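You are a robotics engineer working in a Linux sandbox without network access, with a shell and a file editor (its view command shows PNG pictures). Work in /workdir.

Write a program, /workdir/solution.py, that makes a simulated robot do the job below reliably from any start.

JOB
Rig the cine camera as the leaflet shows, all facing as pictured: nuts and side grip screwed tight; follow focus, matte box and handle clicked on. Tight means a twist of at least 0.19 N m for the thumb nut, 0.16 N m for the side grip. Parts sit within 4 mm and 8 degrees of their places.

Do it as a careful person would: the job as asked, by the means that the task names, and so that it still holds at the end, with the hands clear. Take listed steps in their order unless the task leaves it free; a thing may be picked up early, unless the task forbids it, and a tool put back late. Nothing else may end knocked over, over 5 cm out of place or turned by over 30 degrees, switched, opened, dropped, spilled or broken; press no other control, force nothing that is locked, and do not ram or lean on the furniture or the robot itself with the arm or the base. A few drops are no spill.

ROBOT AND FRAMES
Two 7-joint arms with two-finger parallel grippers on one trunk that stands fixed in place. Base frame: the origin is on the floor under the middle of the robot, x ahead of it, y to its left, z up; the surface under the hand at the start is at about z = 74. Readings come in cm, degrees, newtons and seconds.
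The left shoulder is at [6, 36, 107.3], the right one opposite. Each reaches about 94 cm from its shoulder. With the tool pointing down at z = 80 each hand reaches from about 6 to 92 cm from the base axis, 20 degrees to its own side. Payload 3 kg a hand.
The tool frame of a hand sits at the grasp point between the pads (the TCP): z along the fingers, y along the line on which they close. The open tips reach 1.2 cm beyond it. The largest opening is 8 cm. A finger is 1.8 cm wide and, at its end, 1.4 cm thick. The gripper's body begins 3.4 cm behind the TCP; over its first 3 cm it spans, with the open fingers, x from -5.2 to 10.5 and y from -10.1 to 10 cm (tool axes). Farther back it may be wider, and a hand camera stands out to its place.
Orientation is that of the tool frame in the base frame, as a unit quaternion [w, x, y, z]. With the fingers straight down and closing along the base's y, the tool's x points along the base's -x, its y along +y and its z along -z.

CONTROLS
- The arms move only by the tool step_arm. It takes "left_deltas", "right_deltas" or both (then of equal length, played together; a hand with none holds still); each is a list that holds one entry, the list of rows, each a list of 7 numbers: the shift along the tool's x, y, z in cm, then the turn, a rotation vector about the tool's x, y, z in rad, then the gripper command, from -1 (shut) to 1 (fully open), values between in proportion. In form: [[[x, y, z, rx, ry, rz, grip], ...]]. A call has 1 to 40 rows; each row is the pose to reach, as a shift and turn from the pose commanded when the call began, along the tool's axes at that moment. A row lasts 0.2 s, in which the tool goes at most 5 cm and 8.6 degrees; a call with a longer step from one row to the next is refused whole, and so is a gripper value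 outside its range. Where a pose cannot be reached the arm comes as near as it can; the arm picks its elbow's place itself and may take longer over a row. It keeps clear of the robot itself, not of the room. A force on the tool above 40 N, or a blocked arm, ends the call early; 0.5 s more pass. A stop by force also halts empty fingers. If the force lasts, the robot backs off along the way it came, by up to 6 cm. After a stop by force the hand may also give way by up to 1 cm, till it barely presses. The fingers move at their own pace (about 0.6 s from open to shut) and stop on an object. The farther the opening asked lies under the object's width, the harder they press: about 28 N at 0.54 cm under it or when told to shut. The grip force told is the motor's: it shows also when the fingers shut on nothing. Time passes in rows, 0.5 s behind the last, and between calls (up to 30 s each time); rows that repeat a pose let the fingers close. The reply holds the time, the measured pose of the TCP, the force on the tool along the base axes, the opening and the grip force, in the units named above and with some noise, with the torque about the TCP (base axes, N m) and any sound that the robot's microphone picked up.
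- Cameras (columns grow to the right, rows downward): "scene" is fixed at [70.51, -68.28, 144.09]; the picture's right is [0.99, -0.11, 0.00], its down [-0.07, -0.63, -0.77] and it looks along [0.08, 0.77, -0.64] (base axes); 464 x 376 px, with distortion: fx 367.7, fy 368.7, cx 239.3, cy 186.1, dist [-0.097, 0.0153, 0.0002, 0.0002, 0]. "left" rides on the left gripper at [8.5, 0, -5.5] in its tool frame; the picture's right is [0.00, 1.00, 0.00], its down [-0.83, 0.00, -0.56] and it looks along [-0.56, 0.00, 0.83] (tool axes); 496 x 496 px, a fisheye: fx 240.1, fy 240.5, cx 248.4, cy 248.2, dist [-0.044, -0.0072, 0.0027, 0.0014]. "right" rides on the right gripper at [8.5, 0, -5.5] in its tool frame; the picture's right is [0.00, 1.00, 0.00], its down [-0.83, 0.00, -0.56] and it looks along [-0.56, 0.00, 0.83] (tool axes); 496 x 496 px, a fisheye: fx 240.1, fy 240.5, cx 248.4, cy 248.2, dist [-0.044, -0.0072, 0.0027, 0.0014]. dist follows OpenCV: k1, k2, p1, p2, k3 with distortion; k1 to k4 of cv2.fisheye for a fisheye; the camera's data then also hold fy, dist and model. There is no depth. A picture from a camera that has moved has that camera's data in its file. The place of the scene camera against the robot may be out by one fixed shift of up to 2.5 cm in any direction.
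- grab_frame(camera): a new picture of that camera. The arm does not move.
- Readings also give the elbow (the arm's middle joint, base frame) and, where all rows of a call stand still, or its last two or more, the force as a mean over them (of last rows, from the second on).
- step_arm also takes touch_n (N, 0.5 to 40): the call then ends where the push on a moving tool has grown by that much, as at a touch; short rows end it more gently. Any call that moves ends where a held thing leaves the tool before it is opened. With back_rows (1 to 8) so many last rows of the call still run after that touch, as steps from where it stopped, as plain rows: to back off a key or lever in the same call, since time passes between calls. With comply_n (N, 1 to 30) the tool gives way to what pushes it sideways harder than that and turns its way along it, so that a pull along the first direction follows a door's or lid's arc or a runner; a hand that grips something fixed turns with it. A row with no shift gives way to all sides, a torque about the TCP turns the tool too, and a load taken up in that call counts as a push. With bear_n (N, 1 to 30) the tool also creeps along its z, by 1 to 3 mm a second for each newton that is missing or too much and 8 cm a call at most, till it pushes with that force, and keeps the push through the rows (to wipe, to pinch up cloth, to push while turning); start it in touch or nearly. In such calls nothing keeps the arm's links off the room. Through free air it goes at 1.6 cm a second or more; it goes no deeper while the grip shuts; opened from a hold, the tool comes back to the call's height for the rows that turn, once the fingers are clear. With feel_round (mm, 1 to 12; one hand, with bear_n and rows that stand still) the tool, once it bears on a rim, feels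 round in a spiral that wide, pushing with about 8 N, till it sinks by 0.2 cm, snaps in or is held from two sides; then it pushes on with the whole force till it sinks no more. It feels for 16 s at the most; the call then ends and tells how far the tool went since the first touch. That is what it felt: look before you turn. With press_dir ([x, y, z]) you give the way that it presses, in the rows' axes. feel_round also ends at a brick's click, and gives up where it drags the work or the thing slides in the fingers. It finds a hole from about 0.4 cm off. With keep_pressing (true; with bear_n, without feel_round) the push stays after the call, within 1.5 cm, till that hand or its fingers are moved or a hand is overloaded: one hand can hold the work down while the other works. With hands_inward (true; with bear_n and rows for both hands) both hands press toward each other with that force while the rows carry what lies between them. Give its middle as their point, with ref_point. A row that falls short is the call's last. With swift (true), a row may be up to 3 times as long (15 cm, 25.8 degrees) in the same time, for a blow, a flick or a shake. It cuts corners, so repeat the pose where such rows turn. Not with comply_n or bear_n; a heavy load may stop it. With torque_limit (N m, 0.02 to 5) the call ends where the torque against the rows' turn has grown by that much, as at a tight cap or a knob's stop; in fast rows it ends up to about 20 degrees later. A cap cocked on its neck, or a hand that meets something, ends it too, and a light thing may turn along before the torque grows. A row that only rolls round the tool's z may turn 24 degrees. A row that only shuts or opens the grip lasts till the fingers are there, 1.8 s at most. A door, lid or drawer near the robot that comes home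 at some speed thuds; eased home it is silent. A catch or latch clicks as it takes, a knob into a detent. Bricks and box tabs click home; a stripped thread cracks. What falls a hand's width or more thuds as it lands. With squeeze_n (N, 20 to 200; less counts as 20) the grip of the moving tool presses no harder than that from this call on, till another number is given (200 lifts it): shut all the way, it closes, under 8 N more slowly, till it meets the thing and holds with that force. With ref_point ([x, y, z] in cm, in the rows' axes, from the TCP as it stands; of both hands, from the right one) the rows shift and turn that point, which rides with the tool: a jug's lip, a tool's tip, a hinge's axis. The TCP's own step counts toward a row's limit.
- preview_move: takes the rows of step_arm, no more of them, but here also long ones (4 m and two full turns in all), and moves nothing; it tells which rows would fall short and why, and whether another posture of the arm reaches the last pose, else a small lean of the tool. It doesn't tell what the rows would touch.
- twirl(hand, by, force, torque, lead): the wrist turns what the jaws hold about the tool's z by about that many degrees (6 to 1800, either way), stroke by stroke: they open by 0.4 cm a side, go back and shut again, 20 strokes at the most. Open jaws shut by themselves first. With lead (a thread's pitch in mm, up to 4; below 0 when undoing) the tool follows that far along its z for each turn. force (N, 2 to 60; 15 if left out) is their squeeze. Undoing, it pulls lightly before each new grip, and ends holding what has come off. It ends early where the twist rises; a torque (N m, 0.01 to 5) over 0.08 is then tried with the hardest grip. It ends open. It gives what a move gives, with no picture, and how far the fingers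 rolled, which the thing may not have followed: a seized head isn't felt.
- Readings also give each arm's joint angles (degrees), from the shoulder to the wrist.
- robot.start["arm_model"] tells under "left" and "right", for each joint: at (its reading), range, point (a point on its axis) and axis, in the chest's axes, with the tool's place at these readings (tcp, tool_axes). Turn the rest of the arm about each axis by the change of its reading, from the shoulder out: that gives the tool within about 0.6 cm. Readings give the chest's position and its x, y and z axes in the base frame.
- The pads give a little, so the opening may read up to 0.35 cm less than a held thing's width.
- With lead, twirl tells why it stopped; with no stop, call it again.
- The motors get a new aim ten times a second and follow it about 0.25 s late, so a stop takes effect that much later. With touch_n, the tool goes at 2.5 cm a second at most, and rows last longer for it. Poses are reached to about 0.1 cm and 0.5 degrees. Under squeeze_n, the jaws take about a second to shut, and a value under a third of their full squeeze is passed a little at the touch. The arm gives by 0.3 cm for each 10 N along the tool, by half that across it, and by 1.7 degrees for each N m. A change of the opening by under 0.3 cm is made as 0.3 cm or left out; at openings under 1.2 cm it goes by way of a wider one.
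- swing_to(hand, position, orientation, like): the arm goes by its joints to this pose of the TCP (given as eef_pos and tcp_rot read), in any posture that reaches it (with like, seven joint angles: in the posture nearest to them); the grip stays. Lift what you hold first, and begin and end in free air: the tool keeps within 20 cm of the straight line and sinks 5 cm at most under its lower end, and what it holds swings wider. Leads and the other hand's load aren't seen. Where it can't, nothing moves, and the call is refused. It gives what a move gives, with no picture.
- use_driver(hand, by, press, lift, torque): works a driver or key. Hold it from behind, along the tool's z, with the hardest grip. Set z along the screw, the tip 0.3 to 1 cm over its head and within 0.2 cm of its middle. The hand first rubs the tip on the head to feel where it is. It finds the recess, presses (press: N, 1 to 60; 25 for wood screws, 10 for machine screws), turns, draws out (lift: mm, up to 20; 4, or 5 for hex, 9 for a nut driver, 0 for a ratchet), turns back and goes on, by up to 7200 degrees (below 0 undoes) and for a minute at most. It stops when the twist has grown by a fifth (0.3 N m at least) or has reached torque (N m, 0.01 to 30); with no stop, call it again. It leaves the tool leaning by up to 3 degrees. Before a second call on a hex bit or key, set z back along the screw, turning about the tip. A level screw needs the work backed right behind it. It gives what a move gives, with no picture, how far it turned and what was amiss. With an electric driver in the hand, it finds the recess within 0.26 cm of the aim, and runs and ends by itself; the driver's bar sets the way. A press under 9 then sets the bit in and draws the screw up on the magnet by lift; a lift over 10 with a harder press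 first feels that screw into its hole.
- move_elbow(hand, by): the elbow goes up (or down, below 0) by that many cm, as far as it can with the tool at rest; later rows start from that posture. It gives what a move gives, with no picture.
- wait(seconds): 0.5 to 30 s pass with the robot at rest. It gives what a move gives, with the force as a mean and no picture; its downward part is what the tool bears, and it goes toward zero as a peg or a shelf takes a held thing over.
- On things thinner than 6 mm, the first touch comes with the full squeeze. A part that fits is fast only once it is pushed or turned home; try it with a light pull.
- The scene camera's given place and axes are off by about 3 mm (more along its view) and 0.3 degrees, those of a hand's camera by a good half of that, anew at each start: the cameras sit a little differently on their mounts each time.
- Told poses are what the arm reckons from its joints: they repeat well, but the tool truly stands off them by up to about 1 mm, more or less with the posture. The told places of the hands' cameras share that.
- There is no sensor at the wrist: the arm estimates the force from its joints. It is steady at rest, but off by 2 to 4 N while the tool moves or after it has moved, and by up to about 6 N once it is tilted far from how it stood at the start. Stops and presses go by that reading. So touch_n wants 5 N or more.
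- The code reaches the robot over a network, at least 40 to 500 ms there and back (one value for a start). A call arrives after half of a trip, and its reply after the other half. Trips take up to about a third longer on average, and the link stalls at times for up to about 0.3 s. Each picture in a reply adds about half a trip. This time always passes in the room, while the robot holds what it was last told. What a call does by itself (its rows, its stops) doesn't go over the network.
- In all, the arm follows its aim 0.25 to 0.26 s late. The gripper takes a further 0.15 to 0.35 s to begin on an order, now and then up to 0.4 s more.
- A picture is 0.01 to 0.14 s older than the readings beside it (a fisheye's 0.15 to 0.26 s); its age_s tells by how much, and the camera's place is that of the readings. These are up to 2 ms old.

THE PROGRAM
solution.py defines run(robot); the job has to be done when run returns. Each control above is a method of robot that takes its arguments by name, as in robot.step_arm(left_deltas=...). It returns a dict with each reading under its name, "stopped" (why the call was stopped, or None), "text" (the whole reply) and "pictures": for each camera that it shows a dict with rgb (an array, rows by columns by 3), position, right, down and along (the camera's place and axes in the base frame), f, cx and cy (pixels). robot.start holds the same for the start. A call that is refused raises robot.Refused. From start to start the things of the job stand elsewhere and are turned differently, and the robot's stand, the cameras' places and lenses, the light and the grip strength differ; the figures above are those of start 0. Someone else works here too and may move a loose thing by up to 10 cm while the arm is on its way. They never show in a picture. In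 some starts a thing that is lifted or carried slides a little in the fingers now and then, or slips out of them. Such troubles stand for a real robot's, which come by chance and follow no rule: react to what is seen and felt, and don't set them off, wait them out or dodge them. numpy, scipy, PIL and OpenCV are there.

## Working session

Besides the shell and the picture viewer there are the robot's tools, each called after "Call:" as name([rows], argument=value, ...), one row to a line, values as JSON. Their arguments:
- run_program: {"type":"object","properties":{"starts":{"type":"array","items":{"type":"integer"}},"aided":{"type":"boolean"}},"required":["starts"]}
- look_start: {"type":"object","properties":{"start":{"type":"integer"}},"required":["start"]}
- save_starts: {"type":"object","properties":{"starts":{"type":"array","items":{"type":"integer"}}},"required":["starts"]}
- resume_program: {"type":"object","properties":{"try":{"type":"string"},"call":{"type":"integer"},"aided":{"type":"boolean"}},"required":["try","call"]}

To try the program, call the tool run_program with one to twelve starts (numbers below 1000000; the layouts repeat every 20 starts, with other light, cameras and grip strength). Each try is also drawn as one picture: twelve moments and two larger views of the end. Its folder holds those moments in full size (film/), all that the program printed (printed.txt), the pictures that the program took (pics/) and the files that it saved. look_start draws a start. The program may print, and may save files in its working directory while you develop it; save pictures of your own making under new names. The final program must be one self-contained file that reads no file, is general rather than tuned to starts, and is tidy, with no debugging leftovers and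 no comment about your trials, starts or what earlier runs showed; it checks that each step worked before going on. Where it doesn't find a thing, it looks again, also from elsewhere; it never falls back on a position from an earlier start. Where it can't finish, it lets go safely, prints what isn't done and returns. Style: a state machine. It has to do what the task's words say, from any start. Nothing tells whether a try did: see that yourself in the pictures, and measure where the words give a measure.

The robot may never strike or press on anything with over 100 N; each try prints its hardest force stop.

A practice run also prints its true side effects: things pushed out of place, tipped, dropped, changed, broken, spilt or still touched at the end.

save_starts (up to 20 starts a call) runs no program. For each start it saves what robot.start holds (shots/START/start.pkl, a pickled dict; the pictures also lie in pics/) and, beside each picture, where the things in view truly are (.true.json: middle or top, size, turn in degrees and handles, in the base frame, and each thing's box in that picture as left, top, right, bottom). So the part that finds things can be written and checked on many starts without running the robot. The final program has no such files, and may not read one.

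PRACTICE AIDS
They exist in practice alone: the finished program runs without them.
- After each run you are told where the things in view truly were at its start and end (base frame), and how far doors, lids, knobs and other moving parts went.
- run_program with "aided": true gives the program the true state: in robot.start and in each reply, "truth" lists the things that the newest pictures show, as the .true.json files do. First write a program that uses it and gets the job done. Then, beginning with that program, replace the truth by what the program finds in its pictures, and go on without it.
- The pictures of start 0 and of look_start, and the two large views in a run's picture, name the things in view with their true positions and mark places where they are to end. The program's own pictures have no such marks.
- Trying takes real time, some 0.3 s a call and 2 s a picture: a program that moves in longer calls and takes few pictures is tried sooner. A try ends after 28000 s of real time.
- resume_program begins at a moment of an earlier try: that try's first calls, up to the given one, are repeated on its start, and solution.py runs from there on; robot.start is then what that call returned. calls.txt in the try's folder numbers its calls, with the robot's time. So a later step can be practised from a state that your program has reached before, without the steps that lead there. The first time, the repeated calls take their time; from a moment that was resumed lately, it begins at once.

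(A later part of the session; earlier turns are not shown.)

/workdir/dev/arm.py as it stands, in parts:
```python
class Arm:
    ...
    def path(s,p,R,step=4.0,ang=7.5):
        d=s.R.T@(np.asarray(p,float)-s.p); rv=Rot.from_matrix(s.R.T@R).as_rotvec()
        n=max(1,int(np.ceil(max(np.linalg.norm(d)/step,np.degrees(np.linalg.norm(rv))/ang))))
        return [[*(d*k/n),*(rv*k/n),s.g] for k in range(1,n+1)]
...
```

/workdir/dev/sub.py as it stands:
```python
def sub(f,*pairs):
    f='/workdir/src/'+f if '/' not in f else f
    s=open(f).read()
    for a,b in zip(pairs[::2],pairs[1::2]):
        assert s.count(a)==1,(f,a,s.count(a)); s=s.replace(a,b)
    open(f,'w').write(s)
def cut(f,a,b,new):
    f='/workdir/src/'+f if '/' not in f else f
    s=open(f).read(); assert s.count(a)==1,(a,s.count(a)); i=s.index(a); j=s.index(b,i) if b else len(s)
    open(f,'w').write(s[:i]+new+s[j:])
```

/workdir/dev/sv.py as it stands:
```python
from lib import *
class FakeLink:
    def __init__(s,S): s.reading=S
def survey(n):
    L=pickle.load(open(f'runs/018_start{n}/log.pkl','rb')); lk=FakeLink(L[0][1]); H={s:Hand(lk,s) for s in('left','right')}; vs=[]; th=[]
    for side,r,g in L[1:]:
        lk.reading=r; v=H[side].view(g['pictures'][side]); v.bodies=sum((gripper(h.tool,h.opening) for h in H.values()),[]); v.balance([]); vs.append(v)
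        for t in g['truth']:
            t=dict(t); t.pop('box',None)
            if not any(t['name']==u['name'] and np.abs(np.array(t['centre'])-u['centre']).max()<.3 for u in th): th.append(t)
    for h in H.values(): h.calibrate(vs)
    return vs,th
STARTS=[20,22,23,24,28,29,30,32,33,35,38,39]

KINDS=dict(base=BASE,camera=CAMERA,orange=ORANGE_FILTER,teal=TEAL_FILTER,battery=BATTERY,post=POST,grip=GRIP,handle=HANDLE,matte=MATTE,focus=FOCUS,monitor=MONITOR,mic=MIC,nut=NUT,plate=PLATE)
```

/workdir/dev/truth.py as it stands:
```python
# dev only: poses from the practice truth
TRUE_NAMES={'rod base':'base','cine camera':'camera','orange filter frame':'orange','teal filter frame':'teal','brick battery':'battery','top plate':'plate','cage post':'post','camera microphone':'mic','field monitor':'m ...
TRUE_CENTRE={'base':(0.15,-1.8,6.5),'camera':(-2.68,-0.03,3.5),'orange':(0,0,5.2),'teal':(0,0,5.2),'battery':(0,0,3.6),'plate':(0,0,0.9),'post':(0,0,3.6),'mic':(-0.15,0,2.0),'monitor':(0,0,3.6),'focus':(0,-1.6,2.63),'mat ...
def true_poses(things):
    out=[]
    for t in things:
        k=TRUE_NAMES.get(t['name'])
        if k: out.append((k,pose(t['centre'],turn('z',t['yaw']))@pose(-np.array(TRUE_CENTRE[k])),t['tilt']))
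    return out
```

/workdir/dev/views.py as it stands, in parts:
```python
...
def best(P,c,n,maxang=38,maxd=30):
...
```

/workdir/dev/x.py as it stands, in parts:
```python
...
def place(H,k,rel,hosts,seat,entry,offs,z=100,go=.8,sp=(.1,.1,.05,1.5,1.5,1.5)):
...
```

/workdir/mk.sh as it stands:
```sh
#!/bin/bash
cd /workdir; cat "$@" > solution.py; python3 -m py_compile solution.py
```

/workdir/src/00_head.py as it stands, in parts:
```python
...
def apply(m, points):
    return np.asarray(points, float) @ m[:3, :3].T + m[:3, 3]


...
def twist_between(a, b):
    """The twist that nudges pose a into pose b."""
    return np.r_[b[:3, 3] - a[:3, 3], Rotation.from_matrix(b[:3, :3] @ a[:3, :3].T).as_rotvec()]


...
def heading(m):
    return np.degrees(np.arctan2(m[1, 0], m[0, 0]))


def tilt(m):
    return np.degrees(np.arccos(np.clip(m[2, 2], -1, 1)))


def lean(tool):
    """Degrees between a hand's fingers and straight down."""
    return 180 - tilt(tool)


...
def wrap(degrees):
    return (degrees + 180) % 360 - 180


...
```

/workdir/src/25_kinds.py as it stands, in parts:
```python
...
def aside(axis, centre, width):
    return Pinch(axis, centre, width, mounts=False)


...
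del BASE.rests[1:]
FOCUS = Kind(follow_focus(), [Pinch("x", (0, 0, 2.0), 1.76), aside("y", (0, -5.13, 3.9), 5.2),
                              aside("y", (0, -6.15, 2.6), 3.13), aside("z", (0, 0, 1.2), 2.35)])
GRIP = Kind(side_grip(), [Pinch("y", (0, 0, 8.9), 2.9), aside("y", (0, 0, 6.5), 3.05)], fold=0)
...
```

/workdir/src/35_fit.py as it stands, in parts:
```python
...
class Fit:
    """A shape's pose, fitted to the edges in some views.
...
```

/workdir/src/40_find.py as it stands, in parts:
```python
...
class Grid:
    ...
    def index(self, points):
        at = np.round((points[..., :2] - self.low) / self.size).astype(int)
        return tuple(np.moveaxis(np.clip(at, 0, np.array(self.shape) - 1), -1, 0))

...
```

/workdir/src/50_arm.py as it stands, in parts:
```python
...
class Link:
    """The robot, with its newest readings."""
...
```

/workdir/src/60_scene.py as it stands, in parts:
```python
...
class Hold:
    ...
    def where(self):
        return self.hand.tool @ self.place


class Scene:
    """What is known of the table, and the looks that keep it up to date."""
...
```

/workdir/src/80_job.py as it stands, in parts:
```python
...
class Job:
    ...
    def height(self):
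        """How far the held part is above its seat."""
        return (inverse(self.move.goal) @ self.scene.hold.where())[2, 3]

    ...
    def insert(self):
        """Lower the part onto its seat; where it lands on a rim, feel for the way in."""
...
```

View /workdir/v/a.png

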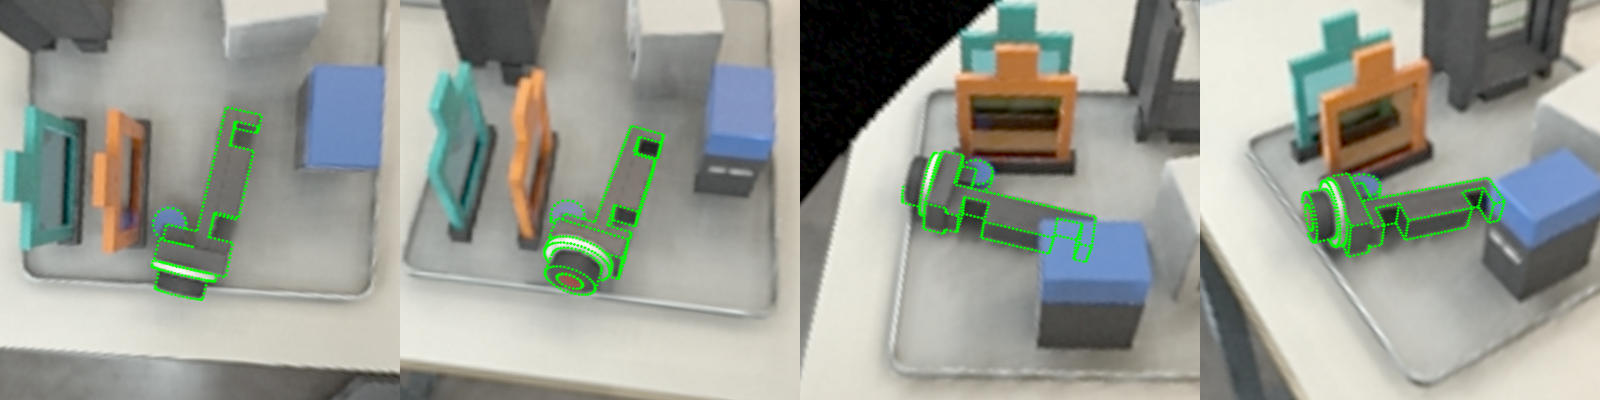

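```bash
cd /workdir; export OMP_NUM_THREADS=1 OPENBLAS_NUM_THREADS=1; python3 - <<'E'
import sys; sys.path.insert(0,'dev')
from sub import *
sub('25_kinds.py','''aside("y", (0, -5.13, 3.9), 5.2),
                              aside("y", (0, -6.15, 2.6), 3.13), aside("z", (0, 0, 1.2), 2.35)])''','''aside("y", (0, -5.13, 3.9), 5.2), aside("y", (0, -5.13, 3.4), 5.2),
                              aside("z", (0, 0, 1.2), 2.35), aside("z", (0, -5.6, 2.35), 4.7), aside("z", (0, -7.45, 2.6), 3.14)])''')
E
cat > dev/dbg.py <<'E'


# ---- development wrapper
import pickle, time, traceback
DBG = dict(views=[], truth=[], t0=time.process_time())
def _now(job): return job.link.reading['t']
_call = Link.call
def call(self, control, **a):
    r = _call(self, control, **a); DBG['n'] = DBG.get('n', 0) + 1
    for t in r.get('truth') or []:
        DBG['truth'] = [u for u in DBG['truth'] if not (u['name'] == t['name'] and (t['name'] not in ('thumb nut', 'cage post') or u.get('_n') != DBG['n'])) ] + [dict(t, _n=DBG['n'])]
    if control != 'grab_frame':
        h = a.get('hand') or ('left' if 'left_deltas' in a else 'right')
        rows = a.get(h + '_deltas', [[]])[0]; o = {k: (np.round(v, 2).tolist() if k == 'press_dir' else v) for k, v in a.items() if 'deltas' not in k}
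        extra = ' | '.join(l for l in r['text'].split('\n') if l and not re.match(r'(t|left_[\w ]+|right_[\w ]+|chest \w+):', l))
        print('   #%d t%.0f %s n%d %s -> %s w%.2f F%s %s' % (DBG['n'], r['t'], h[0], len(rows), o or '', np.round(r[h + '_eef_pos'], 2).tolist(), r[h + '_grip_width'], np.round(r[h + '_wrist_force']).astype(int).tolist(), extra[:400]))
    return r
Link.call = call
def _err(part, place):
    if place is None or not DBG['truth']: return ''
    key = TRUE_NAMES[{'teal filter': 'teal filter frame', 'orange filter': 'orange filter frame', 'battery': 'brick battery', 'microphone': 'camera microphone'}.get(part.name, part.name)]
    c = apply(place, TRUE_CENTRE[key]); best = None
    for t in DBG['truth']:
        if TRUE_NAMES.get(t['name']) == key and t['_n'] >= DBG['n'] - 1:
            d = c - t['centre']
            if best is None or np.linalg.norm(d) < np.linalg.norm(best[0]): best = d, t
    if best is None: return ''
    return 'ERR %s yaw %.1f tilt %.1f/%.1f' % (np.round(best[0], 2).tolist(), wrap(heading(place) - best[1]['yaw']) if part.kind.fold == 1 else 0, tilt(place), best[1]['tilt'])
_judge = Fit.judge
def judge(self, v, o):
    r = _judge(self, v, o); DBG['merits'] = DBG.get('merits', []) + ['%.2f*%.2f' % (self.score, self.agreement)]; return r
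Fit.judge = judge
_look = Scene.look
def look(self, hand):
    v = _look(self, hand); k = len(DBG['views']); DBG['views'].append(k)
    pickle.dump(dict(rgb=v.rgb.astype(np.uint8), place=v.place, tool=v.tool, focal=v.focal, middle=v.middle, dist=v.dist, white=v.white, hands=[(h.tool, h.opening) for h in self.hands], side=hand.side,
                     parts=[p.place for p in self.parts], mounted=[p.mounted for p in self.parts], hold=self.hold and (self.parts.index(self.hold.part), self.hold.place, self.hold.hand.side),
                     truth=[t for t in DBG['truth'] if t['_n'] == DBG['n']]), open('view%03d.pkl' % k, 'wb'))
    print('   #%d view %d %s' % (DBG['n'], k, hand.side)); return v
Scene.look = look
def _wrap(name, what):
    f = getattr(Scene, name)
    def g(self, *a):
        DBG['merits'] = []; part, before = what(self, a); r = f(self, *a)
        after = r.place if name == 'fit' else self.hold.where() if name == 'refit_held' else part.place
        if not DBG.get('quiet'):
            tw = twist_between(before, after)
            print('     %s %s %s moved %s %s %s' % (name, part.name, ' '.join(DBG['merits']), np.round(tw[:3], 2).tolist(), np.round(np.degrees(tw[3:]), 1).tolist(), _err(part, after)))
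        return r
    setattr(Scene, name, g)
_wrap('refit_rig', lambda s, a: (s.base, s.base.place)); _wrap('fit', lambda s, a: (a[0], a[1])); _wrap('refit_held', lambda s, a: (s.hold.part, s.hold.where()))
_stock = Scene.take_stock
def stock(self, views):
    DBG['quiet'] = True
    try: _stock(self, views)
    finally: DBG['quiet'] = False
    print('     stock', ', '.join('%s %s' % (p.name, None if p.place is None else '%s/%.0f/%.0f' % (np.round(p.place[:3, 3], 1).tolist(), heading(p.place), tilt(p.place))) for p in self.parts if not p.mounted))
Scene.take_stock = stock
def _state(name):
    f = getattr(Job, name)
    def g(self):
        if name not in ('choose', 'bring', 'plan'): print('%s: %s t%.0f cpu%.0f' % (name.upper(), self.part.name, _now(self), time.process_time() - DBG['t0']))
        if name == 'choose' and 'STOP' in globals() and STOP(self): return None
        r = f(self); m = self.move
        if name == 'plan' and m:
            p = self.part; print('PLAN %s %s p%d %s lean %.0f/%.0f op %.1f/%.1f goal %s %.0f' % (p.name, m.hand.side, p.kind.pinches.index(m.pinch), 'mount' if m.mounts else 'MOVE', lean(p.place @ m.grip), lean(m.goal @ m.grip), m.opening, m.parting, np.round(m.goal[:3, 3], 1), heading(m.goal)))
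        if name in ('insert', 'click', 'screw') and self.scene.hold: print('     height %.2f' % self.height())
        return r
    setattr(Job, name, g)
for _n in [n for n, f in vars(Job).items() if callable(f) and f.__code__.co_argcount == 1 and n not in ('run', 'check_hold', 'height')]: _state(_n)
def run(robot):
    job = Job(robot)
    try: job.run()
    except Exception: print(traceback.format_exc())
    print('SETBACKS', {p.name: p.setbacks for p in job.scene.parts if p.setbacks}, 't %.0f cpu %.0f views %d' % (_now(job), time.process_time() - DBG['t0'], len(DBG['views'])))
E
python3 dev/mock.py 38 32 35 30| cut -c1-150; ./mk.sh src/*.py dev/truth.py dev/dbg.py
```

```text
start 38
   rod base l p0 MOVE lean 0/0 op 4.3/4.3 goal [58. 10. 74.] -80 cam 85 (0.9s) from [80. 10.] 105 n36 inside True
   follow focus l p5 MOVE lean 23/24 op 5.1/5.1 goal [60. 61. 75.] -6 cam -106 (0.3s)
   follow focus l p2 MOVE lean 31/60 op 7.2/7.2 goal [58. 62. 74.] 180 cam 80 (0.1s)
   top plate r p1 mount lean 1/0 op 3.0/3.0 goal [59.  8. 85.] -80 cam -90 (0.1s)
   battery l p0 mount lean 0/0 op 7.4/7.4 goal [60. -0. 78.] -80 cam -180 (0.3s)
The camera is rigged.
   sim 600 cpu 5
start 32
   rod base r p0 MOVE lean 0/0 op 4.3/4.3 goal [61. -3. 74.] -90 cam 172 (0.8s) from [66. -4.] 8 n19 inside True
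   follow focus l p1 MOVE lean 15/15 op 7.2/7.2 goal [57. 46. 74.] -90 cam 180 (0.3s)
   matte box l p1 MOVE lean 46/2 op 3.0/3.0 goal [65. 42. 74.] -90 cam 180 (0.1s)
   matte box l p0 mount lean 43/0 op 3.0/3.0 goal [61.  8. 76.] -90 cam -180 (0.0s)
   top plate r p0 mount lean 10/0 op 8.0/8.0 goal [61. -6. 85.] -90 cam -90 (0.1s)
   battery l p0 mount lean 0/0 op 7.4/7.4 goal [ 61. -14.  78.] -90 cam -180 (0.6s)
The camera is rigged.
   sim 563 cpu 5
start 35
   rod base l p2 MOVE lean 0/0 op 3.5/3.5 goal [65.  3. 74.] -19 cam -180 (0.9s) from [75.  4.] -19 n10 inside False
   rod base l p0 MOVE lean 0/0 op 4.3/4.3 goal [61.  2. 74.] -90 cam 19 (0.7s) from [65.  3.] -19 n15 inside True
   follow focus l p1 MOVE lean 15/15 op 7.2/7.2 goal [64. 53. 74.] -90 cam 180 (0.2s)
   matte box l p1 MOVE lean 0/0 op 3.0/3.0 goal [65. 53. 74.] -90 cam 180 (2.0s)
   top plate r p1 mount lean 0/0 op 3.0/3.0 goal [61. -1. 85.] -90 cam -90 (0.1s)
   thumb nut r p0 MOVE lean 15/15 op 3.0/4.5 goal [ 55. -48.  74.] 0 cam -30 (0.4s)
   battery l p0 mount lean 0/0 op 7.4/7.4 goal [61. -9. 78.] -90 cam 180 (0.6s)
The camera is rigged.
   sim 612 cpu 8
start 30
   rod base l p0 MOVE lean 0/0 op 4.3/4.3 goal [63. 10. 74.] -80 cam -84 (0.8s) from [71.  8.] 94 n35 inside True
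   follow focus l p1 MOVE lean 15/15 op 7.2/7.2 goal [64. 60. 74.] -90 cam 170 (0.3s)
   follow focus l p0 mount lean 0/0 op 3.8/2.3 goal [63. 15. 76.] -80 cam -90 (0.1s)
   battery l p0 mount lean 0/0 op 7.4/7.4 goal [65. -0. 78.] -80 cam 180 (0.4s)
   top handle r p0 MOVE lean 30/2 op 4.1/4.1 goal [ 69. -45.  75.] -90 cam 170 (0.2s)
   top handle r p0 mount lean 28/0 op 4.1/4.1 goal [64.  6. 86.] -80 cam -0 (0.0s)
The camera is rigged.
   sim 571 cpu 5
```

Call:
run_program(starts=[21,24,39,22], aided=true)

```text
start 21: the program ran to its end; ended at 479 s after 214 calls; force stops 1, the hardest at 40 N; side effects: none; picture: runs/019_start21/film.png
truly, at the start (base frame, cm): rod base middle [53.7, -9.6, 80.5], turned -28.0 degrees; cine camera middle [65.0, 16.1, 77.9], turned -91.0 degrees; orange filter frame middle [49.6, 24.5, 79.6], turned -91.0 degrees; teal filter frame middle [49.7, 29.0, 79.6], turned -91.0 degrees; brick battery middle [53.5, 12.2, 78.0], turned -91.0 degrees; top plate middle [51.3, -49.7, 76.0], turned -169.0 degrees; cage post middle [57.5, -29.2, 78.0], turned -92.0 degrees; cage post middle [57.4, -34.2, 78.0], turned -92.0 degrees; camera microphone middle [62.8, -35.9, 76.4], turned -92.0 degrees; field monitor middle [65.0, -45.4, 78.0], turned -92.0 degrees; follow focus middle [50.5, 18.0, 77.0], turned -91.0 degrees; matte box middle [63.2, 28.7, 79.7], turned -91.0 degrees; thumb nut middle [47.5, -28.9, 75.1], turned 88.0 degrees; thumb nut middle [47.4, -34.4, 75.1], turned 88.0 degrees; side grip middle [52.5, -31.5, 78.8], turned 88.0 degrees; top handle middle [68.5, -31.6, 77.4], turned -92.0 degrees
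truly, at the end (base frame, cm): rod base middle [51.8, -7.0, 80.5], turned -90.0 degrees; cine camera middle [65.0, 16.1, 77.9], turned -91.0 degrees; orange filter frame middle [49.6, 24.5, 79.6], turned -91.0 degrees; teal filter frame middle [49.7, 29.0, 79.6], turned -91.0 degrees; brick battery middle [53.5, 12.2, 78.0], turned -91.0 degrees; top plate middle [51.3, -49.7, 76.0], turned -169.0 degrees; cage post middle [57.5, -29.2, 78.0], turned -92.0 degrees; cage post middle [57.4, -34.2, 78.0], turned -92.0 degrees; camera microphone middle [62.8, -35.9, 76.4], turned -92.0 degrees; field monitor middle [65.0, -45.4, 78.0], turned -92.0 degrees; follow focus middle [52.1, -2.1, 78.6], turned -90.0 degrees; matte box middle [63.2, 28.7, 79.7], turned -91.0 degrees; thumb nut middle [47.5, -28.9, 75.1], turned 88.0 degrees; thumb nut middle [47.4, -34.4, 75.1], turned 88.0 degrees; side grip middle [52.5, -31.5, 78.8], turned 88.0 degrees; top handle middle [68.5, -31.6, 77.4], turned -92.0 degrees
e, as far along as the tool got
   #206 t461 r n1  -> [53.41, -2.54, 77.9] w1.78 F[-2, -2, 4] right joints allow a turn about the tool's z of: [300.0, -50.0]
   #207 t463 r n10 {'touch_n': 30} -> [53.4, -2.54, 77.9] w1.78 F[2, -1, 0] right joints allow a turn about the tool's z of: [300.0, -50.0] | stopped in row 10 (right hand): the force on the tool changed by as much as was asked; the commanded pose now lies on the row's line, as far along as the tool got
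   #208 t464 r n1  -> [53.4, -2.54, 77.9] w1.78 F[-2, -2, 4] right joints allow a turn about the tool's z of: [300.0, -50.0]
follow focus: it didn't click
RECOVER: follow focus t464 cpu36
   #209 t466 r n5  -> [53.36, -2.68, 81.18] w1.96 F[0, -2, -19] right joints allow a turn about the tool's z of: [300.0, -50.0]
SURVEY: follow focus t466 cpu36
   #210 t467 r n29  -> [53.45, -2.4, 84.76] w1.92 F[0, 3, -11] right joints allow a turn about the tool's z of: [300.0, -50.0] | stops so far: 1, the hardest at 40 N | stopped in row 3 (right hand): the force on the tool passed its limit at 40 N (the readings are from after the stop); the commanded pose is now the measured one
follow focus: the right hand was held up: stopped in row 3 (right hand): the force on the tool passed its limit at 40 N (the readings are from after the stop); the commanded pose is now the measured one
RECOVER: follow focus t467 cpu36
   #211 t468 r n5  -> [53.5, -2.52, 87.54] w0.00 F[-1, 0, -1] right joints allow a turn about the tool's z of: [300.0, -50.0] | stops so far: 1, the hardest at 40 N | stopped in row 4 (right hand): the held thing left the tool; the commanded pose is now the measured one
SURVEY: follow focus t468 cpu36
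   #212 t475 r n28  -> [42.08, -46.97, 106.03] w0.00 F[-1, 1, -1] right joints allow a turn about the tool's z of: [190.0, -240.0] | stops so far: 1, the hardest at 40 N
follow focus: it slipped out of the fingers
FINISH: follow focus t475 cpu36
   #213 t477 l n6  -> [41.95, 46.97, 105.95] w7.99 F[0, -2, 0] left joints allow a turn about the tool's z of: [250.0, -190.0] | stops so far: 1, the hardest at 40 N
   #214 t478 r n6  -> [42.08, -46.97, 106.03] w0.00 F[-1, 1, -1] right joints allow a turn about the tool's z of: [190.0, -240.0] | stops so far: 1, the hardest at 40 N
Not done: follow focus, side grip, cage post, cage post, cine camera, matte box, teal filter, orange filter, top plate, thumb nut, thumb nut, microphone, battery, top handle, field monitor
SETBACKS {'follow focus': 9} t 478 cpu 36 views 76

start 24: the program ran to its end; ended at 527 s after 231 calls; force stops 0; side effects: rig focus is still touched; picture: runs/019_start24/film.png
truly, at the start (base frame, cm): rod base middle [58.0, -3.5, 80.5], turned 10.0 degrees; cine camera middle [71.8, 25.3, 77.9], turned 86.0 degrees; orange filter frame middle [54.4, 32.8, 79.6], turned -85.0 degrees; teal filter frame middle [54.0, 37.3, 79.6], turned -85.0 degrees; brick battery middle [59.4, 20.9, 78.0], turned -85.0 degrees; top plate middle [52.0, -36.4, 76.0], turned 124.0 degrees; cage post middle [62.6, -18.7, 78.0], turned -87.0 degrees; cage post middle [62.9, -23.7, 78.0], turned -87.0 degrees; camera microphone middle [68.5, -25.0, 76.4], turned -87.0 degrees; field monitor middle [71.4, -34.3, 78.0], turned -87.0 degrees; follow focus middle [55.9, 26.4, 77.0], turned -85.0 degrees; matte box middle [67.5, 38.2, 79.7], turned -85.0 degrees; thumb nut middle [52.6, -19.2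, 75.1], turned 93.0 degrees; thumb nut middle [52.9, -24.7, 75.1], turned 93.0 degrees; side grip middle [57.8, -21.5, 78.8], turned 93.0 degrees; top handle middle [73.7, -20.2, 77.4], turned -87.0 degrees
truly, at the end (base frame, cm): rod base middle [56.7, 1.8, 80.5], turned -90.0 degrees; cine camera middle [71.8, 25.3, 77.9], turned 86.0 degrees; orange filter frame middle [54.4, 32.8, 79.6], turned -85.0 degrees; brick battery middle [59.4, 20.9, 78.0], turned -85.0 degrees; top plate middle [52.0, -36.4, 76.0], turned 124.0 degrees; cage post middle [62.6, -18.7, 78.0], turned -87.0 degrees; cage post middle [62.9, -23.7, 78.0], turned -87.0 degrees; camera microphone middle [68.5, -25.0, 76.4], turned -87.0 degrees; field monitor middle [71.4, -34.3, 78.0], turned -87.0 degrees; follow focus middle [43.8, 47.0, 106.8], turned 90.0 degrees; matte box middle [67.5, 38.2, 79.7], turned -85.0 degrees; thumb nut middle [52.6, -19.2, 75.1], turned 93.0 degrees; thumb nut middle [52.9, -24.7, 75.1], turned 93.0 degrees; side grip middle [57.8, -21.5, 78.8], turned 93.0 degrees; top handle middle [73.7, -20.2, 77.4], turned -87.0 degrees; camera tray middle [61.7, 29.4, 75.4], turned -85.0 degrees
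joints allow a turn about the tool's z of: [110.0, -240.0]
   #220 view 86 right
   #221 t500 r n11  -> [67.99, -11.98, 102.86] w4.24 F[-1, 0, 1] right joints allow a turn about the tool's z of: [80.0, -260.0]
   #222 view 87 right
   #223 t503 r n9  -> [49.93, -12.0, 102.89] w4.24 F[0, -1, 2] right joints allow a turn about the tool's z of: [80.0, -280.0]
   #224 view 88 right
     stock follow focus [53.1, 49.5, 74.0]/-90/0, side grip [57.6, -21.5, 74.4]/0/0, cage post [62.7, -23.6, 74.3]/0/0, cage post [62.4, -18.7, 74.4]/0/0, cine camera [71.8, 28.1, 74.3]/86/0, matte box [67.3, 38.3, 74.3]/-85/0, teal filter [53.9, 37.2, 74.5]/95/0, orange filter [54.3, 32.8, 74.4]/-85/0, top plate [51.9, -36.4, 75.1]/124/1, thumb nut [52.7, -24.7, 74.4]/0/0, thumb nut [52.4, -19.2, 74.4]/0/0, microphone [68.3, -25.4, 74.3]/-89/0, battery [59.3, 20.9, 74.4]/95/0, top handle [73.8, -23.1, 74.3]/-86/0, field monitor [71.3, -34.3, 74.3]/-87/0
ALIGN: follow focus t503 cpu43
   #225 t508 r n14  -> [41.96, -47.04, 106.01] w4.24 F[-1, 0, 0] right joints allow a turn about the tool's z of: [190.0, -250.0]
   #226 t515 l n29  -> [58.43, 6.75, 82.46] w1.78 F[0, 0, -3] left joints allow a turn about the tool's z of: [100.0, -240.0]
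   #227 view 89 left
     refit_rig rod base 0.55*0.89 moved [0.1, 0.05, 0.05] [0.1, 0.0, 0.5] ERR [0.02, 0.08, -0.04] yaw 0.3 tilt 0.0/0.0
     refit_held follow focus 0.45*0.50 0.45*0.49 moved [0.02, -0.0, 0.01] [-0.0, -0.3, -0.0] ERR [-0.01, 0.06, 0.16] yaw -0.3 tilt 0.4/2.0
   #228 t517 l n7 {'touch_n': 8} -> [58.45, 6.77, 79.64] w1.78 F[0, 2, -1] left joints allow a turn about the tool's z of: [100.0, -230.0]
   #229 view 90 left
     refit_rig rod base 0.54*0.87 moved [0.01, -0.0, -0.01] [-0.0, 0.0, 0.0] ERR [0.03, 0.08, -0.05] yaw 0.3 tilt 0.1/0.0
     refit_held follow focus 0.37*0.47 0.36*0.46 moved [0.0, 0.0, 0.0] [0.0, 0.0, 0.0] ERR [-0.08, -0.01, 0.16] yaw -0.2 tilt 0.4/1.0
follow focus: it isn't to be seen in the fingers
FINISH: follow focus t517 cpu44
   #230 t525 l n30  -> [42.24, 47.03, 106.13] w1.78 F[0, 1, -3] left joints allow a turn about the tool's z of: [250.0, -190.0]
   #231 t526 r n6  -> [41.98, -47.04, 106.0] w4.24 F[0, 1, 0] right joints allow a turn about the tool's z of: [190.0, -250.0]
Not done: follow focus, side grip, cage post, cage post, cine camera, matte box, teal filter, orange filter, top plate, thumb nut, thumb nut, microphone, battery, top handle, field monitor
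SETBACKS {'follow focus': 9} t 526 cpu 44 views 91

start 39: the program ran to its end; ended at 523 s after 231 calls; force stops 0; side effects: none; picture: runs/019_start39/film.png
truly, at the start (base frame, cm): rod base middle [68.1, 0.5, 80.5], turned 98.0 degrees; cine camera middle [65.5, 26.3, 77.9], turned -90.0 degrees; orange filter frame middle [50.0, 34.5, 79.6], turned -90.0 degrees; teal filter frame middle [50.0, 39.0, 79.6], turned -90.0 degrees; brick battery middle [54.0, 22.2, 78.0], turned -90.0 degrees; top plate middle [51.1, -40.5, 76.1], turned -21.0 degrees; cage post middle [54.7, -21.0, 78.0], turned -84.0 degrees; cage post middle [55.2, -26.0, 78.0], turned -84.0 degrees; camera microphone middle [60.9, -27.1, 76.4], turned -84.0 degrees; field monitor middle [64.3, -36.2, 78.0], turned -84.0 degrees; follow focus middle [50.9, 28.0, 77.0], turned -90.0 degrees; matte box middle [63.5, 38.8, 79.7], turned -90.0 degrees; thumb nut middle [44.8, -22.0, 75.1], turned 96.0 degrees; thumb nut middle [45.3, -27.5, 75.1], turned 96.0 degrees; side grip middle [50.0, -24.0, 78.8], turned 96.0 degrees; top handle middle [65.9, -22.0, 77.4], turned -84.0 degrees
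truly, at the end (base frame, cm): rod base middle [52.5, 0.3, 80.5], turned -90.0 degrees; cine camera middle [65.5, 26.3, 77.9], turned -90.0 degrees; orange filter frame middle [50.0, 34.5, 79.6], turned -90.0 degrees; teal filter frame middle [50.0, 39.0, 79.6], turned -90.0 degrees; brick battery middle [54.0, 22.3, 78.0], turned -89.0 degrees; top plate middle [51.1, -40.5, 76.1], turned -21.0 degrees; cage post middle [54.7, -21.0, 78.0], turned -84.0 degrees; cage post middle [55.2, -26.0, 78.0], turned -84.0 degrees; camera microphone middle [60.9, -27.1, 76.4], turned -84.0 degrees; field monitor middle [64.3, -36.2, 78.0], turned -84.0 degrees; follow focus middle [51.5, 56.3, 75.6], turned -173.0 degrees; matte box middle [63.5, 38.8, 79.7], turned -90.0 degrees; thumb nut middle [44.8, -22.0, 75.1], turned 96.0 degrees; thumb nut middle [45.3, -27.5, 75.1], turned 96.0 degrees; side grip middle [50.0, -24.0, 78.8], turned 96.0 degrees; top handle middle [65.9, -22.0, 77.4], turned -84.0 degrees
.0
GRASP: follow focus t498 cpu44
   #218 t499 l n1  -> [46.68, 52.25, 82.0] w5.12 F[1, -1, 1] left joints allow a turn about the tool's z of: [240.0, -110.0]
   #219 t503 l n16 {'touch_n': 7} -> [46.1, 52.33, 76.02] w5.12 F[1, 0, 1] left joints allow a turn about the tool's z of: [240.0, -80.0]
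   #220 t505 l n1  -> [46.08, 52.33, 76.02] w3.11 F[1, -1, 1] left joints allow a turn about the tool's z of: [240.0, -80.0]
   #221 t506 l n4  -> [46.07, 52.29, 78.41] w3.11 F[1, -1, -3] left joints allow a turn about the tool's z of: [240.0, -110.0]
SET_DOWN: follow focus t506 cpu44
   #222 t508 l n7  -> [45.87, 55.7, 81.18] w3.11 F[0, 0, -2] left joints allow a turn about the tool's z of: [240.0, -120.0]
   #223 view 81 left
     refit_held follow focus 0.50*0.73 0.56*0.74 moved [0.29, 0.05, 0.14] [1.0, 0.0, -0.6] ERR [0.15, 0.02, -0.01] yaw -14.5 tilt 90.7/89.0
   #224 t510 l n4  -> [45.63, 55.66, 77.58] w3.11 F[-1, 0, 0] left joints allow a turn about the tool's z of: [240.0, -90.0]
   #225 t514 l n14 {'touch_n': 6} -> [45.63, 55.66, 76.02] w3.11 F[-1, 0, 2] left joints allow a turn about the tool's z of: [240.0, -90.0] | stopped in row 13 (left hand): the force on the tool changed by as much as was asked; the commanded pose now lies on the row's line, as far along as the tool got
   #226 t515 l n1  -> [45.64, 55.65, 76.02] w5.10 F[0, 0, 1] left joints allow a turn about the tool's z of: [240.0, -90.0]
   #227 t517 l n6  -> [46.37, 55.92, 82.97] w5.10 F[1, -1, 0] left joints allow a turn about the tool's z of: [240.0, -120.0]
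   #228 view 82 left
     fit follow focus 0.75*0.94 moved [-0.07, 0.03, -0.08] [1.1, 0.7, 0.5] ERR [0.06, 0.03, -0.16] yaw -9.3 tilt 91.1/90.0
PLAN follow focus left p1 MOVE lean 7/6 op 7.2/7.2 goal [52.8 59.1 75.4] -174
APPROACH: follow focus t517 cpu45
   #229 t519 l n1  -> [46.37, 55.92, 82.96] w7.20 F[1, -1, 0] left joints allow a turn about the tool's z of: [240.0, -120.0]
follow focus: the left hand finds no way
FINISH: follow focus t519 cpu45
   #230 t521 l n10  -> [42.21, 47.06, 106.01] w7.20 F[0, 0, -1] left joints allow a turn about the tool's z of: [250.0, -190.0]
   #231 t523 r n6  -> [41.97, -47.01, 105.99] w8.01 F[0, 1, -1] right joints allow a turn about the tool's z of: [190.0, -250.0]
Not done: follow focus, side grip, cage post, cage post, cine camera, matte box, teal filter, orange filter, top plate, thumb nut, thumb nut, microphone, battery, top handle, field monitor
SETBACKS {'follow focus': 9} t 523 cpu 45 views 83

start 22: the program ran to its end; ended at 524 s after 223 calls; force stops 0; side effects: rig focus is still touched; picture: runs/019_start22/film.png
truly, at the start (base frame, cm): rod base middle [66.5, -3.5, 80.5], turned 159.0 degrees; cine camera middle [65.5, 26.3, 77.9], turned -90.0 degrees; orange filter frame middle [50.0, 34.5, 79.6], turned -90.0 degrees; teal filter frame middle [50.0, 39.0, 79.6], turned -90.0 degrees; brick battery middle [54.0, 22.2, 78.0], turned -90.0 degrees; top plate middle [52.4, -35.9, 76.1], turned -89.0 degrees; cage post middle [58.2, -21.8, 78.0], turned -89.0 degrees; cage post middle [58.3, -26.8, 78.0], turned -89.0 degrees; camera microphone middle [63.8, -28.3, 76.4], turned -89.0 degrees; field monitor middle [66.4, -37.7, 78.0], turned -89.0 degrees; follow focus middle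 [50.9, 28.0, 77.0], turned -90.0 degrees; matte box middle [67.8, 38.8, 79.7], turned -70.0 degrees; thumb nut middle [48.2, -22.0, 75.1], turned 91.0 degrees; thumb nut middle [48.3, -27.5, 75.1], turned 91.0 degrees; side grip middle [53.2, -24.4, 78.8], turned 91.0 degrees; top handle middle [69.2, -23.7, 77.4], turned -89.0 degrees
truly, at the end (base frame, cm): rod base middle [52.4, -1.1, 80.5], turned -90.0 degrees; cine camera middle [65.5, 26.3, 77.9], turned -90.0 degrees; orange filter frame middle [50.0, 34.5, 79.6], turned -90.0 degrees; brick battery middle [54.0, 22.2, 78.0], turned -90.0 degrees; top plate middle [52.4, -35.9, 76.1], turned -89.0 degrees; cage post middle [58.2, -21.8, 78.0], turned -89.0 degrees; cage post middle [58.3, -26.8, 78.0], turned -89.0 degrees; camera microphone middle [63.8, -28.3, 76.4], turned -89.0 degrees; field monitor middle [66.4, -37.7, 78.0], turned -89.0 degrees; follow focus middle [43.9, 46.9, 106.7], turned 90.0 degrees; matte box middle [67.8, 38.8, 79.7], turned -70.0 degrees; thumb nut middle [48.2, -22.0, 75.1], turned 91.0 degrees; thumb nut middle [48.3, -27.5, 75.1], turned 91.0 degrees; side grip middle [53.2, -24.4, 78.8], turned 91.0 degrees; top handle middle [69.2, -23.7, 77.4], turned -89.0 degrees; camera tray middle [57.0, 30.5, 75.4], turned -90.0 degrees
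a turn about the tool's z of: [280.0, -80.0]
   #209 view 81 left
   #210 t492 l n18  -> [42.25, 46.91, 106.18] w1.78 F[1, -2, -2] left joints allow a turn about the tool's z of: [250.0, -190.0]
   #211 t494 r n8  -> [49.98, -37.97, 103.0] w4.36 F[1, -1, 1] right joints allow a turn about the tool's z of: [120.0, -250.0]
   #212 view 82 right
   #213 t497 r n9  -> [67.95, -37.91, 102.91] w4.36 F[1, -2, 0] right joints allow a turn about the tool's z of: [130.0, -210.0]
   #214 view 83 right
   #215 t500 r n11  -> [67.88, -11.94, 102.99] w4.36 F[2, 0, 0] right joints allow a turn about the tool's z of: [110.0, -230.0]
   #216 view 84 right
   #217 t503 r n9  -> [49.89, -12.0, 102.97] w4.36 F[2, -2, 0] right joints allow a turn about the tool's z of: [90.0, -240.0]
   #218 view 85 right
     stock follow focus [53.1, 53.1, 73.9]/-90/0, side grip [53.2, -24.4, 74.4]/0/0, cage post [58.3, -26.8, 74.4]/0/0, cage post [58.1, -21.8, 74.4]/0/0, cine camera [65.4, 23.6, 74.4]/-90/0, matte box [67.7, 38.8, 74.3]/-70/0, teal filter [49.9, 39.0, 74.5]/-90/0, orange filter [49.9, 34.5, 74.4]/-89/0, top plate [89.5, -54.5, 74.2]/178/8, thumb nut [48.1, -22.0, 74.3]/0/0, thumb nut [84.2, -38.8, 74.0]/0/0, microphone [87.7, -45.0, 77.2]/-48/100, battery [53.9, 22.2, 74.4]/90/0, top handle [69.3, -26.7, 74.3]/-89/0, field monitor [66.4, -37.8, 74.3]/-89/0
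ALIGN: follow focus t503 cpu53
   #219 t508 r n14  -> [42.05, -47.03, 105.94] w4.36 F[2, 1, 0] right joints allow a turn about the tool's z of: [190.0, -240.0]
   #220 t515 l n29  -> [54.23, 3.67, 82.82] w1.78 F[0, -1, -1] left joints allow a turn about the tool's z of: [100.0, -220.0]
   #221 view 86 left
     refit_rig rod base 0.59*0.82 moved [0.14, 0.12, 0.08] [0.0, -0.1, -0.1] ERR [0.13, 0.18, -0.0] yaw -0.2 tilt 0.0/0.0
     refit_held follow focus 0.24*0.36 0.41*0.37 moved [0.0, 0.0, 0.0] [0.0, 0.0, 0.0] ERR [0.15, 0.16, 0.08] yaw 0.8 tilt 0.1/5.0
follow focus: it isn't to be seen in the fingers
FINISH: follow focus t515 cpu53
   #222 t522 l n29  -> [42.19, 46.96, 106.16] w1.78 F[1, -2, -2] left joints allow a turn about the tool's z of: [250.0, -190.0]
   #223 t524 r n6  -> [42.04, -47.0, 105.96] w4.36 F[2, -2, 0] right joints allow a turn about the tool's z of: [190.0, -240.0]
Not done: follow focus, side grip, cage post, cage post, cine camera, matte box, teal filter, orange filter, top plate, thumb nut, thumb nut, microphone, battery, top handle, field monitor
SETBACKS {'follow focus': 9} t 524 cpu 53 views 87
```

```bash
cd /workdir; sed -E 's/(left|right) joints allow a turn[^|]*//; s/the force on the tool changed by as much.*/TOUCH/' runs/019_start21/printed.txt | head -90 | cut -c1-250; ls runs/019_start21 | head -5
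```

```text
SURVEY: rod base t0 cpu0
   #1 t2 r n8  -> [41.97, -47.03, 106.04] w7.99 F[1, 1, 0] 
   #2 t6 l n13  -> [50.02, 38.0, 102.96] w7.99 F[0, -4, 0] 
   #3 view 0 left
   #4 t8 l n9  -> [68.0, 38.0, 102.97] w7.99 F[0, -2, 1] 
   #5 view 1 left
   #6 t12 l n11  -> [68.0, 12.0, 103.02] w7.99 F[1, -2, -1] 
   #7 view 2 left
   #8 t15 l n9  -> [50.03, 11.97, 102.97] w7.99 F[0, -2, 0] 
   #9 view 3 left
   #10 t18 l n14  -> [42.0, 46.96, 105.96] w7.99 F[-1, -3, -1] 
   #11 t21 r n8  -> [49.97, -37.97, 102.99] w7.99 F[-1, 0, 0] 
   #12 view 4 right
   #13 t24 r n9  -> [67.95, -37.99, 103.0] w7.99 F[0, 0, 0] 
   #14 view 5 right
   #15 t27 r n11  -> [67.92, -11.98, 103.02] w7.99 F[0, 0, -1] 
   #16 view 6 right
   #17 t30 r n9  -> [50.0, -12.02, 103.0] w7.99 F[1, 1, -1] 
   #18 view 7 right
     stock rod base [54.3, -8.0, 73.8]/-28/0, follow focus [52.0, 18.0, 74.4]/-91/0, side grip [52.5, -31.6, 74.4]/0/0, cage post [57.5, -29.2, 74.4]/0/0, cage post [57.4, -34.2, 74.3]/0/0, cine camera [64.9, 13.4, 74.3]/-91/0, matte box [63.1, 28.7,
PLAN rod base right p0 MOVE lean 0/0 op 4.3/4.3 goal [53.6 -7.2 74. ] -90
APPROACH: rod base t30 cpu17
   #19 t48 r n1  -> [50.0, -12.01, 103.0] w4.40 F[1, 1, -1] 
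   #20 t52 r n13  -> [56.46, -9.07, 86.24] w4.40 F[0, -1, 0] 
   #21 view 8 right
     refit_rig rod base 0.58*0.83 moved [0.05, 0.04, 0.11] [-0.0, -0.0, 0.1] ERR [-0.04, 0.02, -0.07] yaw 0.5 tilt 0.0/0.0
GRASP: rod base t52 cpu17
   #22 t53 r n1  -> [56.54, -9.01, 85.32] w4.40 F[0, 0, 0] 
   #23 t57 r n15 {'touch_n': 7} -> [56.53, -9.04, 79.37] w4.40 F[-2, 0, 2] 
   #24 t63 r n1  -> [56.52, -9.04, 79.36] w5.25 F[-2, 0, 2] 
SHIFT_BASE: rod base t63 cpu17
   #25 t67 r n17  -> [53.61, -9.71, 81.15] w5.25 F[0, 1, -19] 
   #26 t69 r n7  -> [53.59, -9.61, 79.34] w5.25 F[-3, -1, -6] 
   #27 t70 r n1  -> [53.62, -9.6, 79.48] w4.25 F[0, 1, 0] 
   #28 t72 r n7  -> [53.58, -9.64, 86.38] w4.25 F[0, 0, -2] 
   #29 view 9 right
     refit_rig rod base 0.59*0.81 moved [0.02, -0.04, 0.02] [0.0, -0.0, -0.0] ERR [0.01, 0.03, -0.07] yaw -0.0 tilt 0.1/0.0
PLAN follow focus right p1 MOVE lean 0/0 op 7.2/7.2 goal [ 70.6 -17.   74. ] -90
APPROACH: follow focus t72 cpu19
   #30 t75 r n1  -> [53.58, -9.63, 86.37] w7.18 F[0, 0, -2] 
   #31 t79 r n17  -> [46.82, 18.03, 85.3] w7.18 F[0, 1, 0] 
   #32 view 10 right
     fit follow focus 0.66*0.84 moved [0.08, 0.06, -0.12] [0.1, -0.1, -0.0] ERR [-0.05, 0.04, -0.09] yaw 0.4 tilt 0.1/0.0
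GRASP: follow focus t79 cpu19
   #33 t80 r n1  -> [46.85, 18.09, 84.23] w7.18 F[0, 1, 1] 
   #34 t84 r n15 {'touch_n': 7} -> [46.88, 18.07, 78.17] w7.18 F[1, 1, 2] 
   #35 t86 r n1  -> [46.89, 18.06, 78.19] w5.14 F[1, 1, 1] 
   #36 t87 r n4  -> [46.9, 18.08, 80.61] w5.14 F[1, 1, -2] 
SET_DOWN: follow focus t87 cpu19
   #37 t93 r n24  -> [65.35, -17.04, 82.88] w5.14 F[0, 0, -1] 
   #38 view 11 right
     refit_held follow focus 0.62*0.90 0.62*0.91 moved [-0.02, 0.04, 0.06] [0.3, -0.3, -0.5] ERR [-0.03, 0.11, -0.05] yaw -0.5 tilt 0.3/0.0
   #39 t95 r n4  -> [65.41, -17.02, 79.3] w5.14 F[1, 0, -2] 
   #40 t98 r n14 {'touch_n': 6} -> [65.48, -17.05, 77.78] w5.14 F[1, 0, -1] | stopped in row 14 (right hand): TOUCH
   #41 t100 r n1  -> [65.48, -17.05, 77.77] w7.25 F[1, 0, 0] 
   #42 t102 r n6  -> [65.45, -17.02, 84.77] w7.25 F[0, 1, 0] 
   #43 view 12 right
     fit follow focus 0.73*0.94 moved [0.02, -0.01, -0.13] [0.0, -0.2, 0.5] ERR [-0.08, 0.1, -0.1] yaw 0.4 tilt 0.2/0.0
PLAN follow focus right p0 mount lean 0/0 op 3.8/2.3 goal [53.6 -2.5 75.9] -90
APPROACH: follow focus t102 cpu19
   #44 t104 r n1  -> [65.46, -17.02, 84.75] w3.74 F[0, 1, 0] 
   #45 t108 r n18  -> [70.61, -16.97, 82.77] w3.74 F[-1, 1, 1] 
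   #46 view 13 right
     fit follow focus 0.67*0.72 moved [-0.07, -0.05, -0.02] [-0.1, -0.2, 0.0] ERR [-0.16, 0.05, 0.0] yaw 0.5 tilt 0.2/0.0
GRASP: follow focus t108 cpu19
   #47 t109 r n1  -> [70.46, -17.05, 81.93] w3.74 F[0, 0, 0] 
   #48 t113 r n15 {'touch_n': 7} -> [70.5, -17.0, 75.9] w3.74 F[-1, 1, 2] 
   #49 t114 r n1  -> [70.49, -17.0, 75.91] w1.78 F[-1, 1, 2] 
   #50 t116 r n4  -> [70.54, -17.07, 78.36] w1.78 F[-2, 1, -2] 
ALIGN: follow focus t116 cpu19
   #51 t120 r n20  -> [53.52, -2.43, 82.7] w1.78 F[-1, 0, -1] 
   #52 view 14 right
     refit_rig rod base 0.57*0.85 moved [-0.06, 0.04, 0.04] [0.1, 0.0, 0.1] ERR [-0.06, 0.06, -0.03] yaw 0.0 tilt 0.0/0.0
     refit_held follow focus 0.45*0.48 0.50*0.62 moved [-0.01, 0.03, 0.19] [-0.4, 1.8, 0.1] ERR [-0.04, 0.06, 0.14] yaw 0.5 tilt 2.5/1.0
   #53 t123 r n8 {'touch_n': 8} -> [53.42, -2.49, 79.73] w1.78 F[1, 0, 0] 
   #54 view 15 right
     refit_rig rod base 0.56*0.84 moved [0.04, -0.0, 0.02] [-0.1, 0.0, -0.0] ERR [-0.02, 0.07, -0.0] yaw -0.0 tilt 0.1/0.0
     refit_held follow focus 0.42*0.59 0.42*0.59 moved [-0.0, 0.0, 0.01] [0.1, 0.1, -0.0] ERR [-0.07, 0.0, 0.24] yaw 0.2 tilt 0.7/1.0
INSERT: follow focus t123 cpu20
   #55 t125 r n2  -> [53.4, -2.49, 79.5] w1.78 F[1, 0, 0] 
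   #56 t128 r n14 {'touch_n': 7} -> [53.48, -2.44, 78.02] w1.78 F[0, 0, 1] | stopped in row 13 (right hand): TOUCH
   #57 t135 r n2 {'feel_round': 4, 'bear_n': 12, 'press_dir': [-0.02, 0.0, 1.0]} -> [53.39, -2.37, 78.06] w1.78 F[0, 0, -1] | the right tool went since the first touch: [-0.05, 0.08, 0.05] | stopped in row 2 (right hand): it sank and bears again, or 
follow focus: it doesn't go onto its seat
RECOVER: follow focus t135 cpu20
   #58 t137 r n5  -> [53.36, -2.36, 82.01] w1.78 F[0, 1, -2] 
SURVEY: follow focus t137 cpu20
   #59 t144 r n29  -> [42.01, -47.01, 105.96] w1.78 F[0, 0, -1] 
   #60 t146 l n8  -> [50.02, 37.95, 102.92] w7.99 F[1, -2, -1] 
   #61 view 16 left
   #62 t149 l n9  -> [68.01, 38.01, 102.85] w7.99 F[-1, -3, 0] 
calls.txt
film
film.png
pics
printed.txt
```

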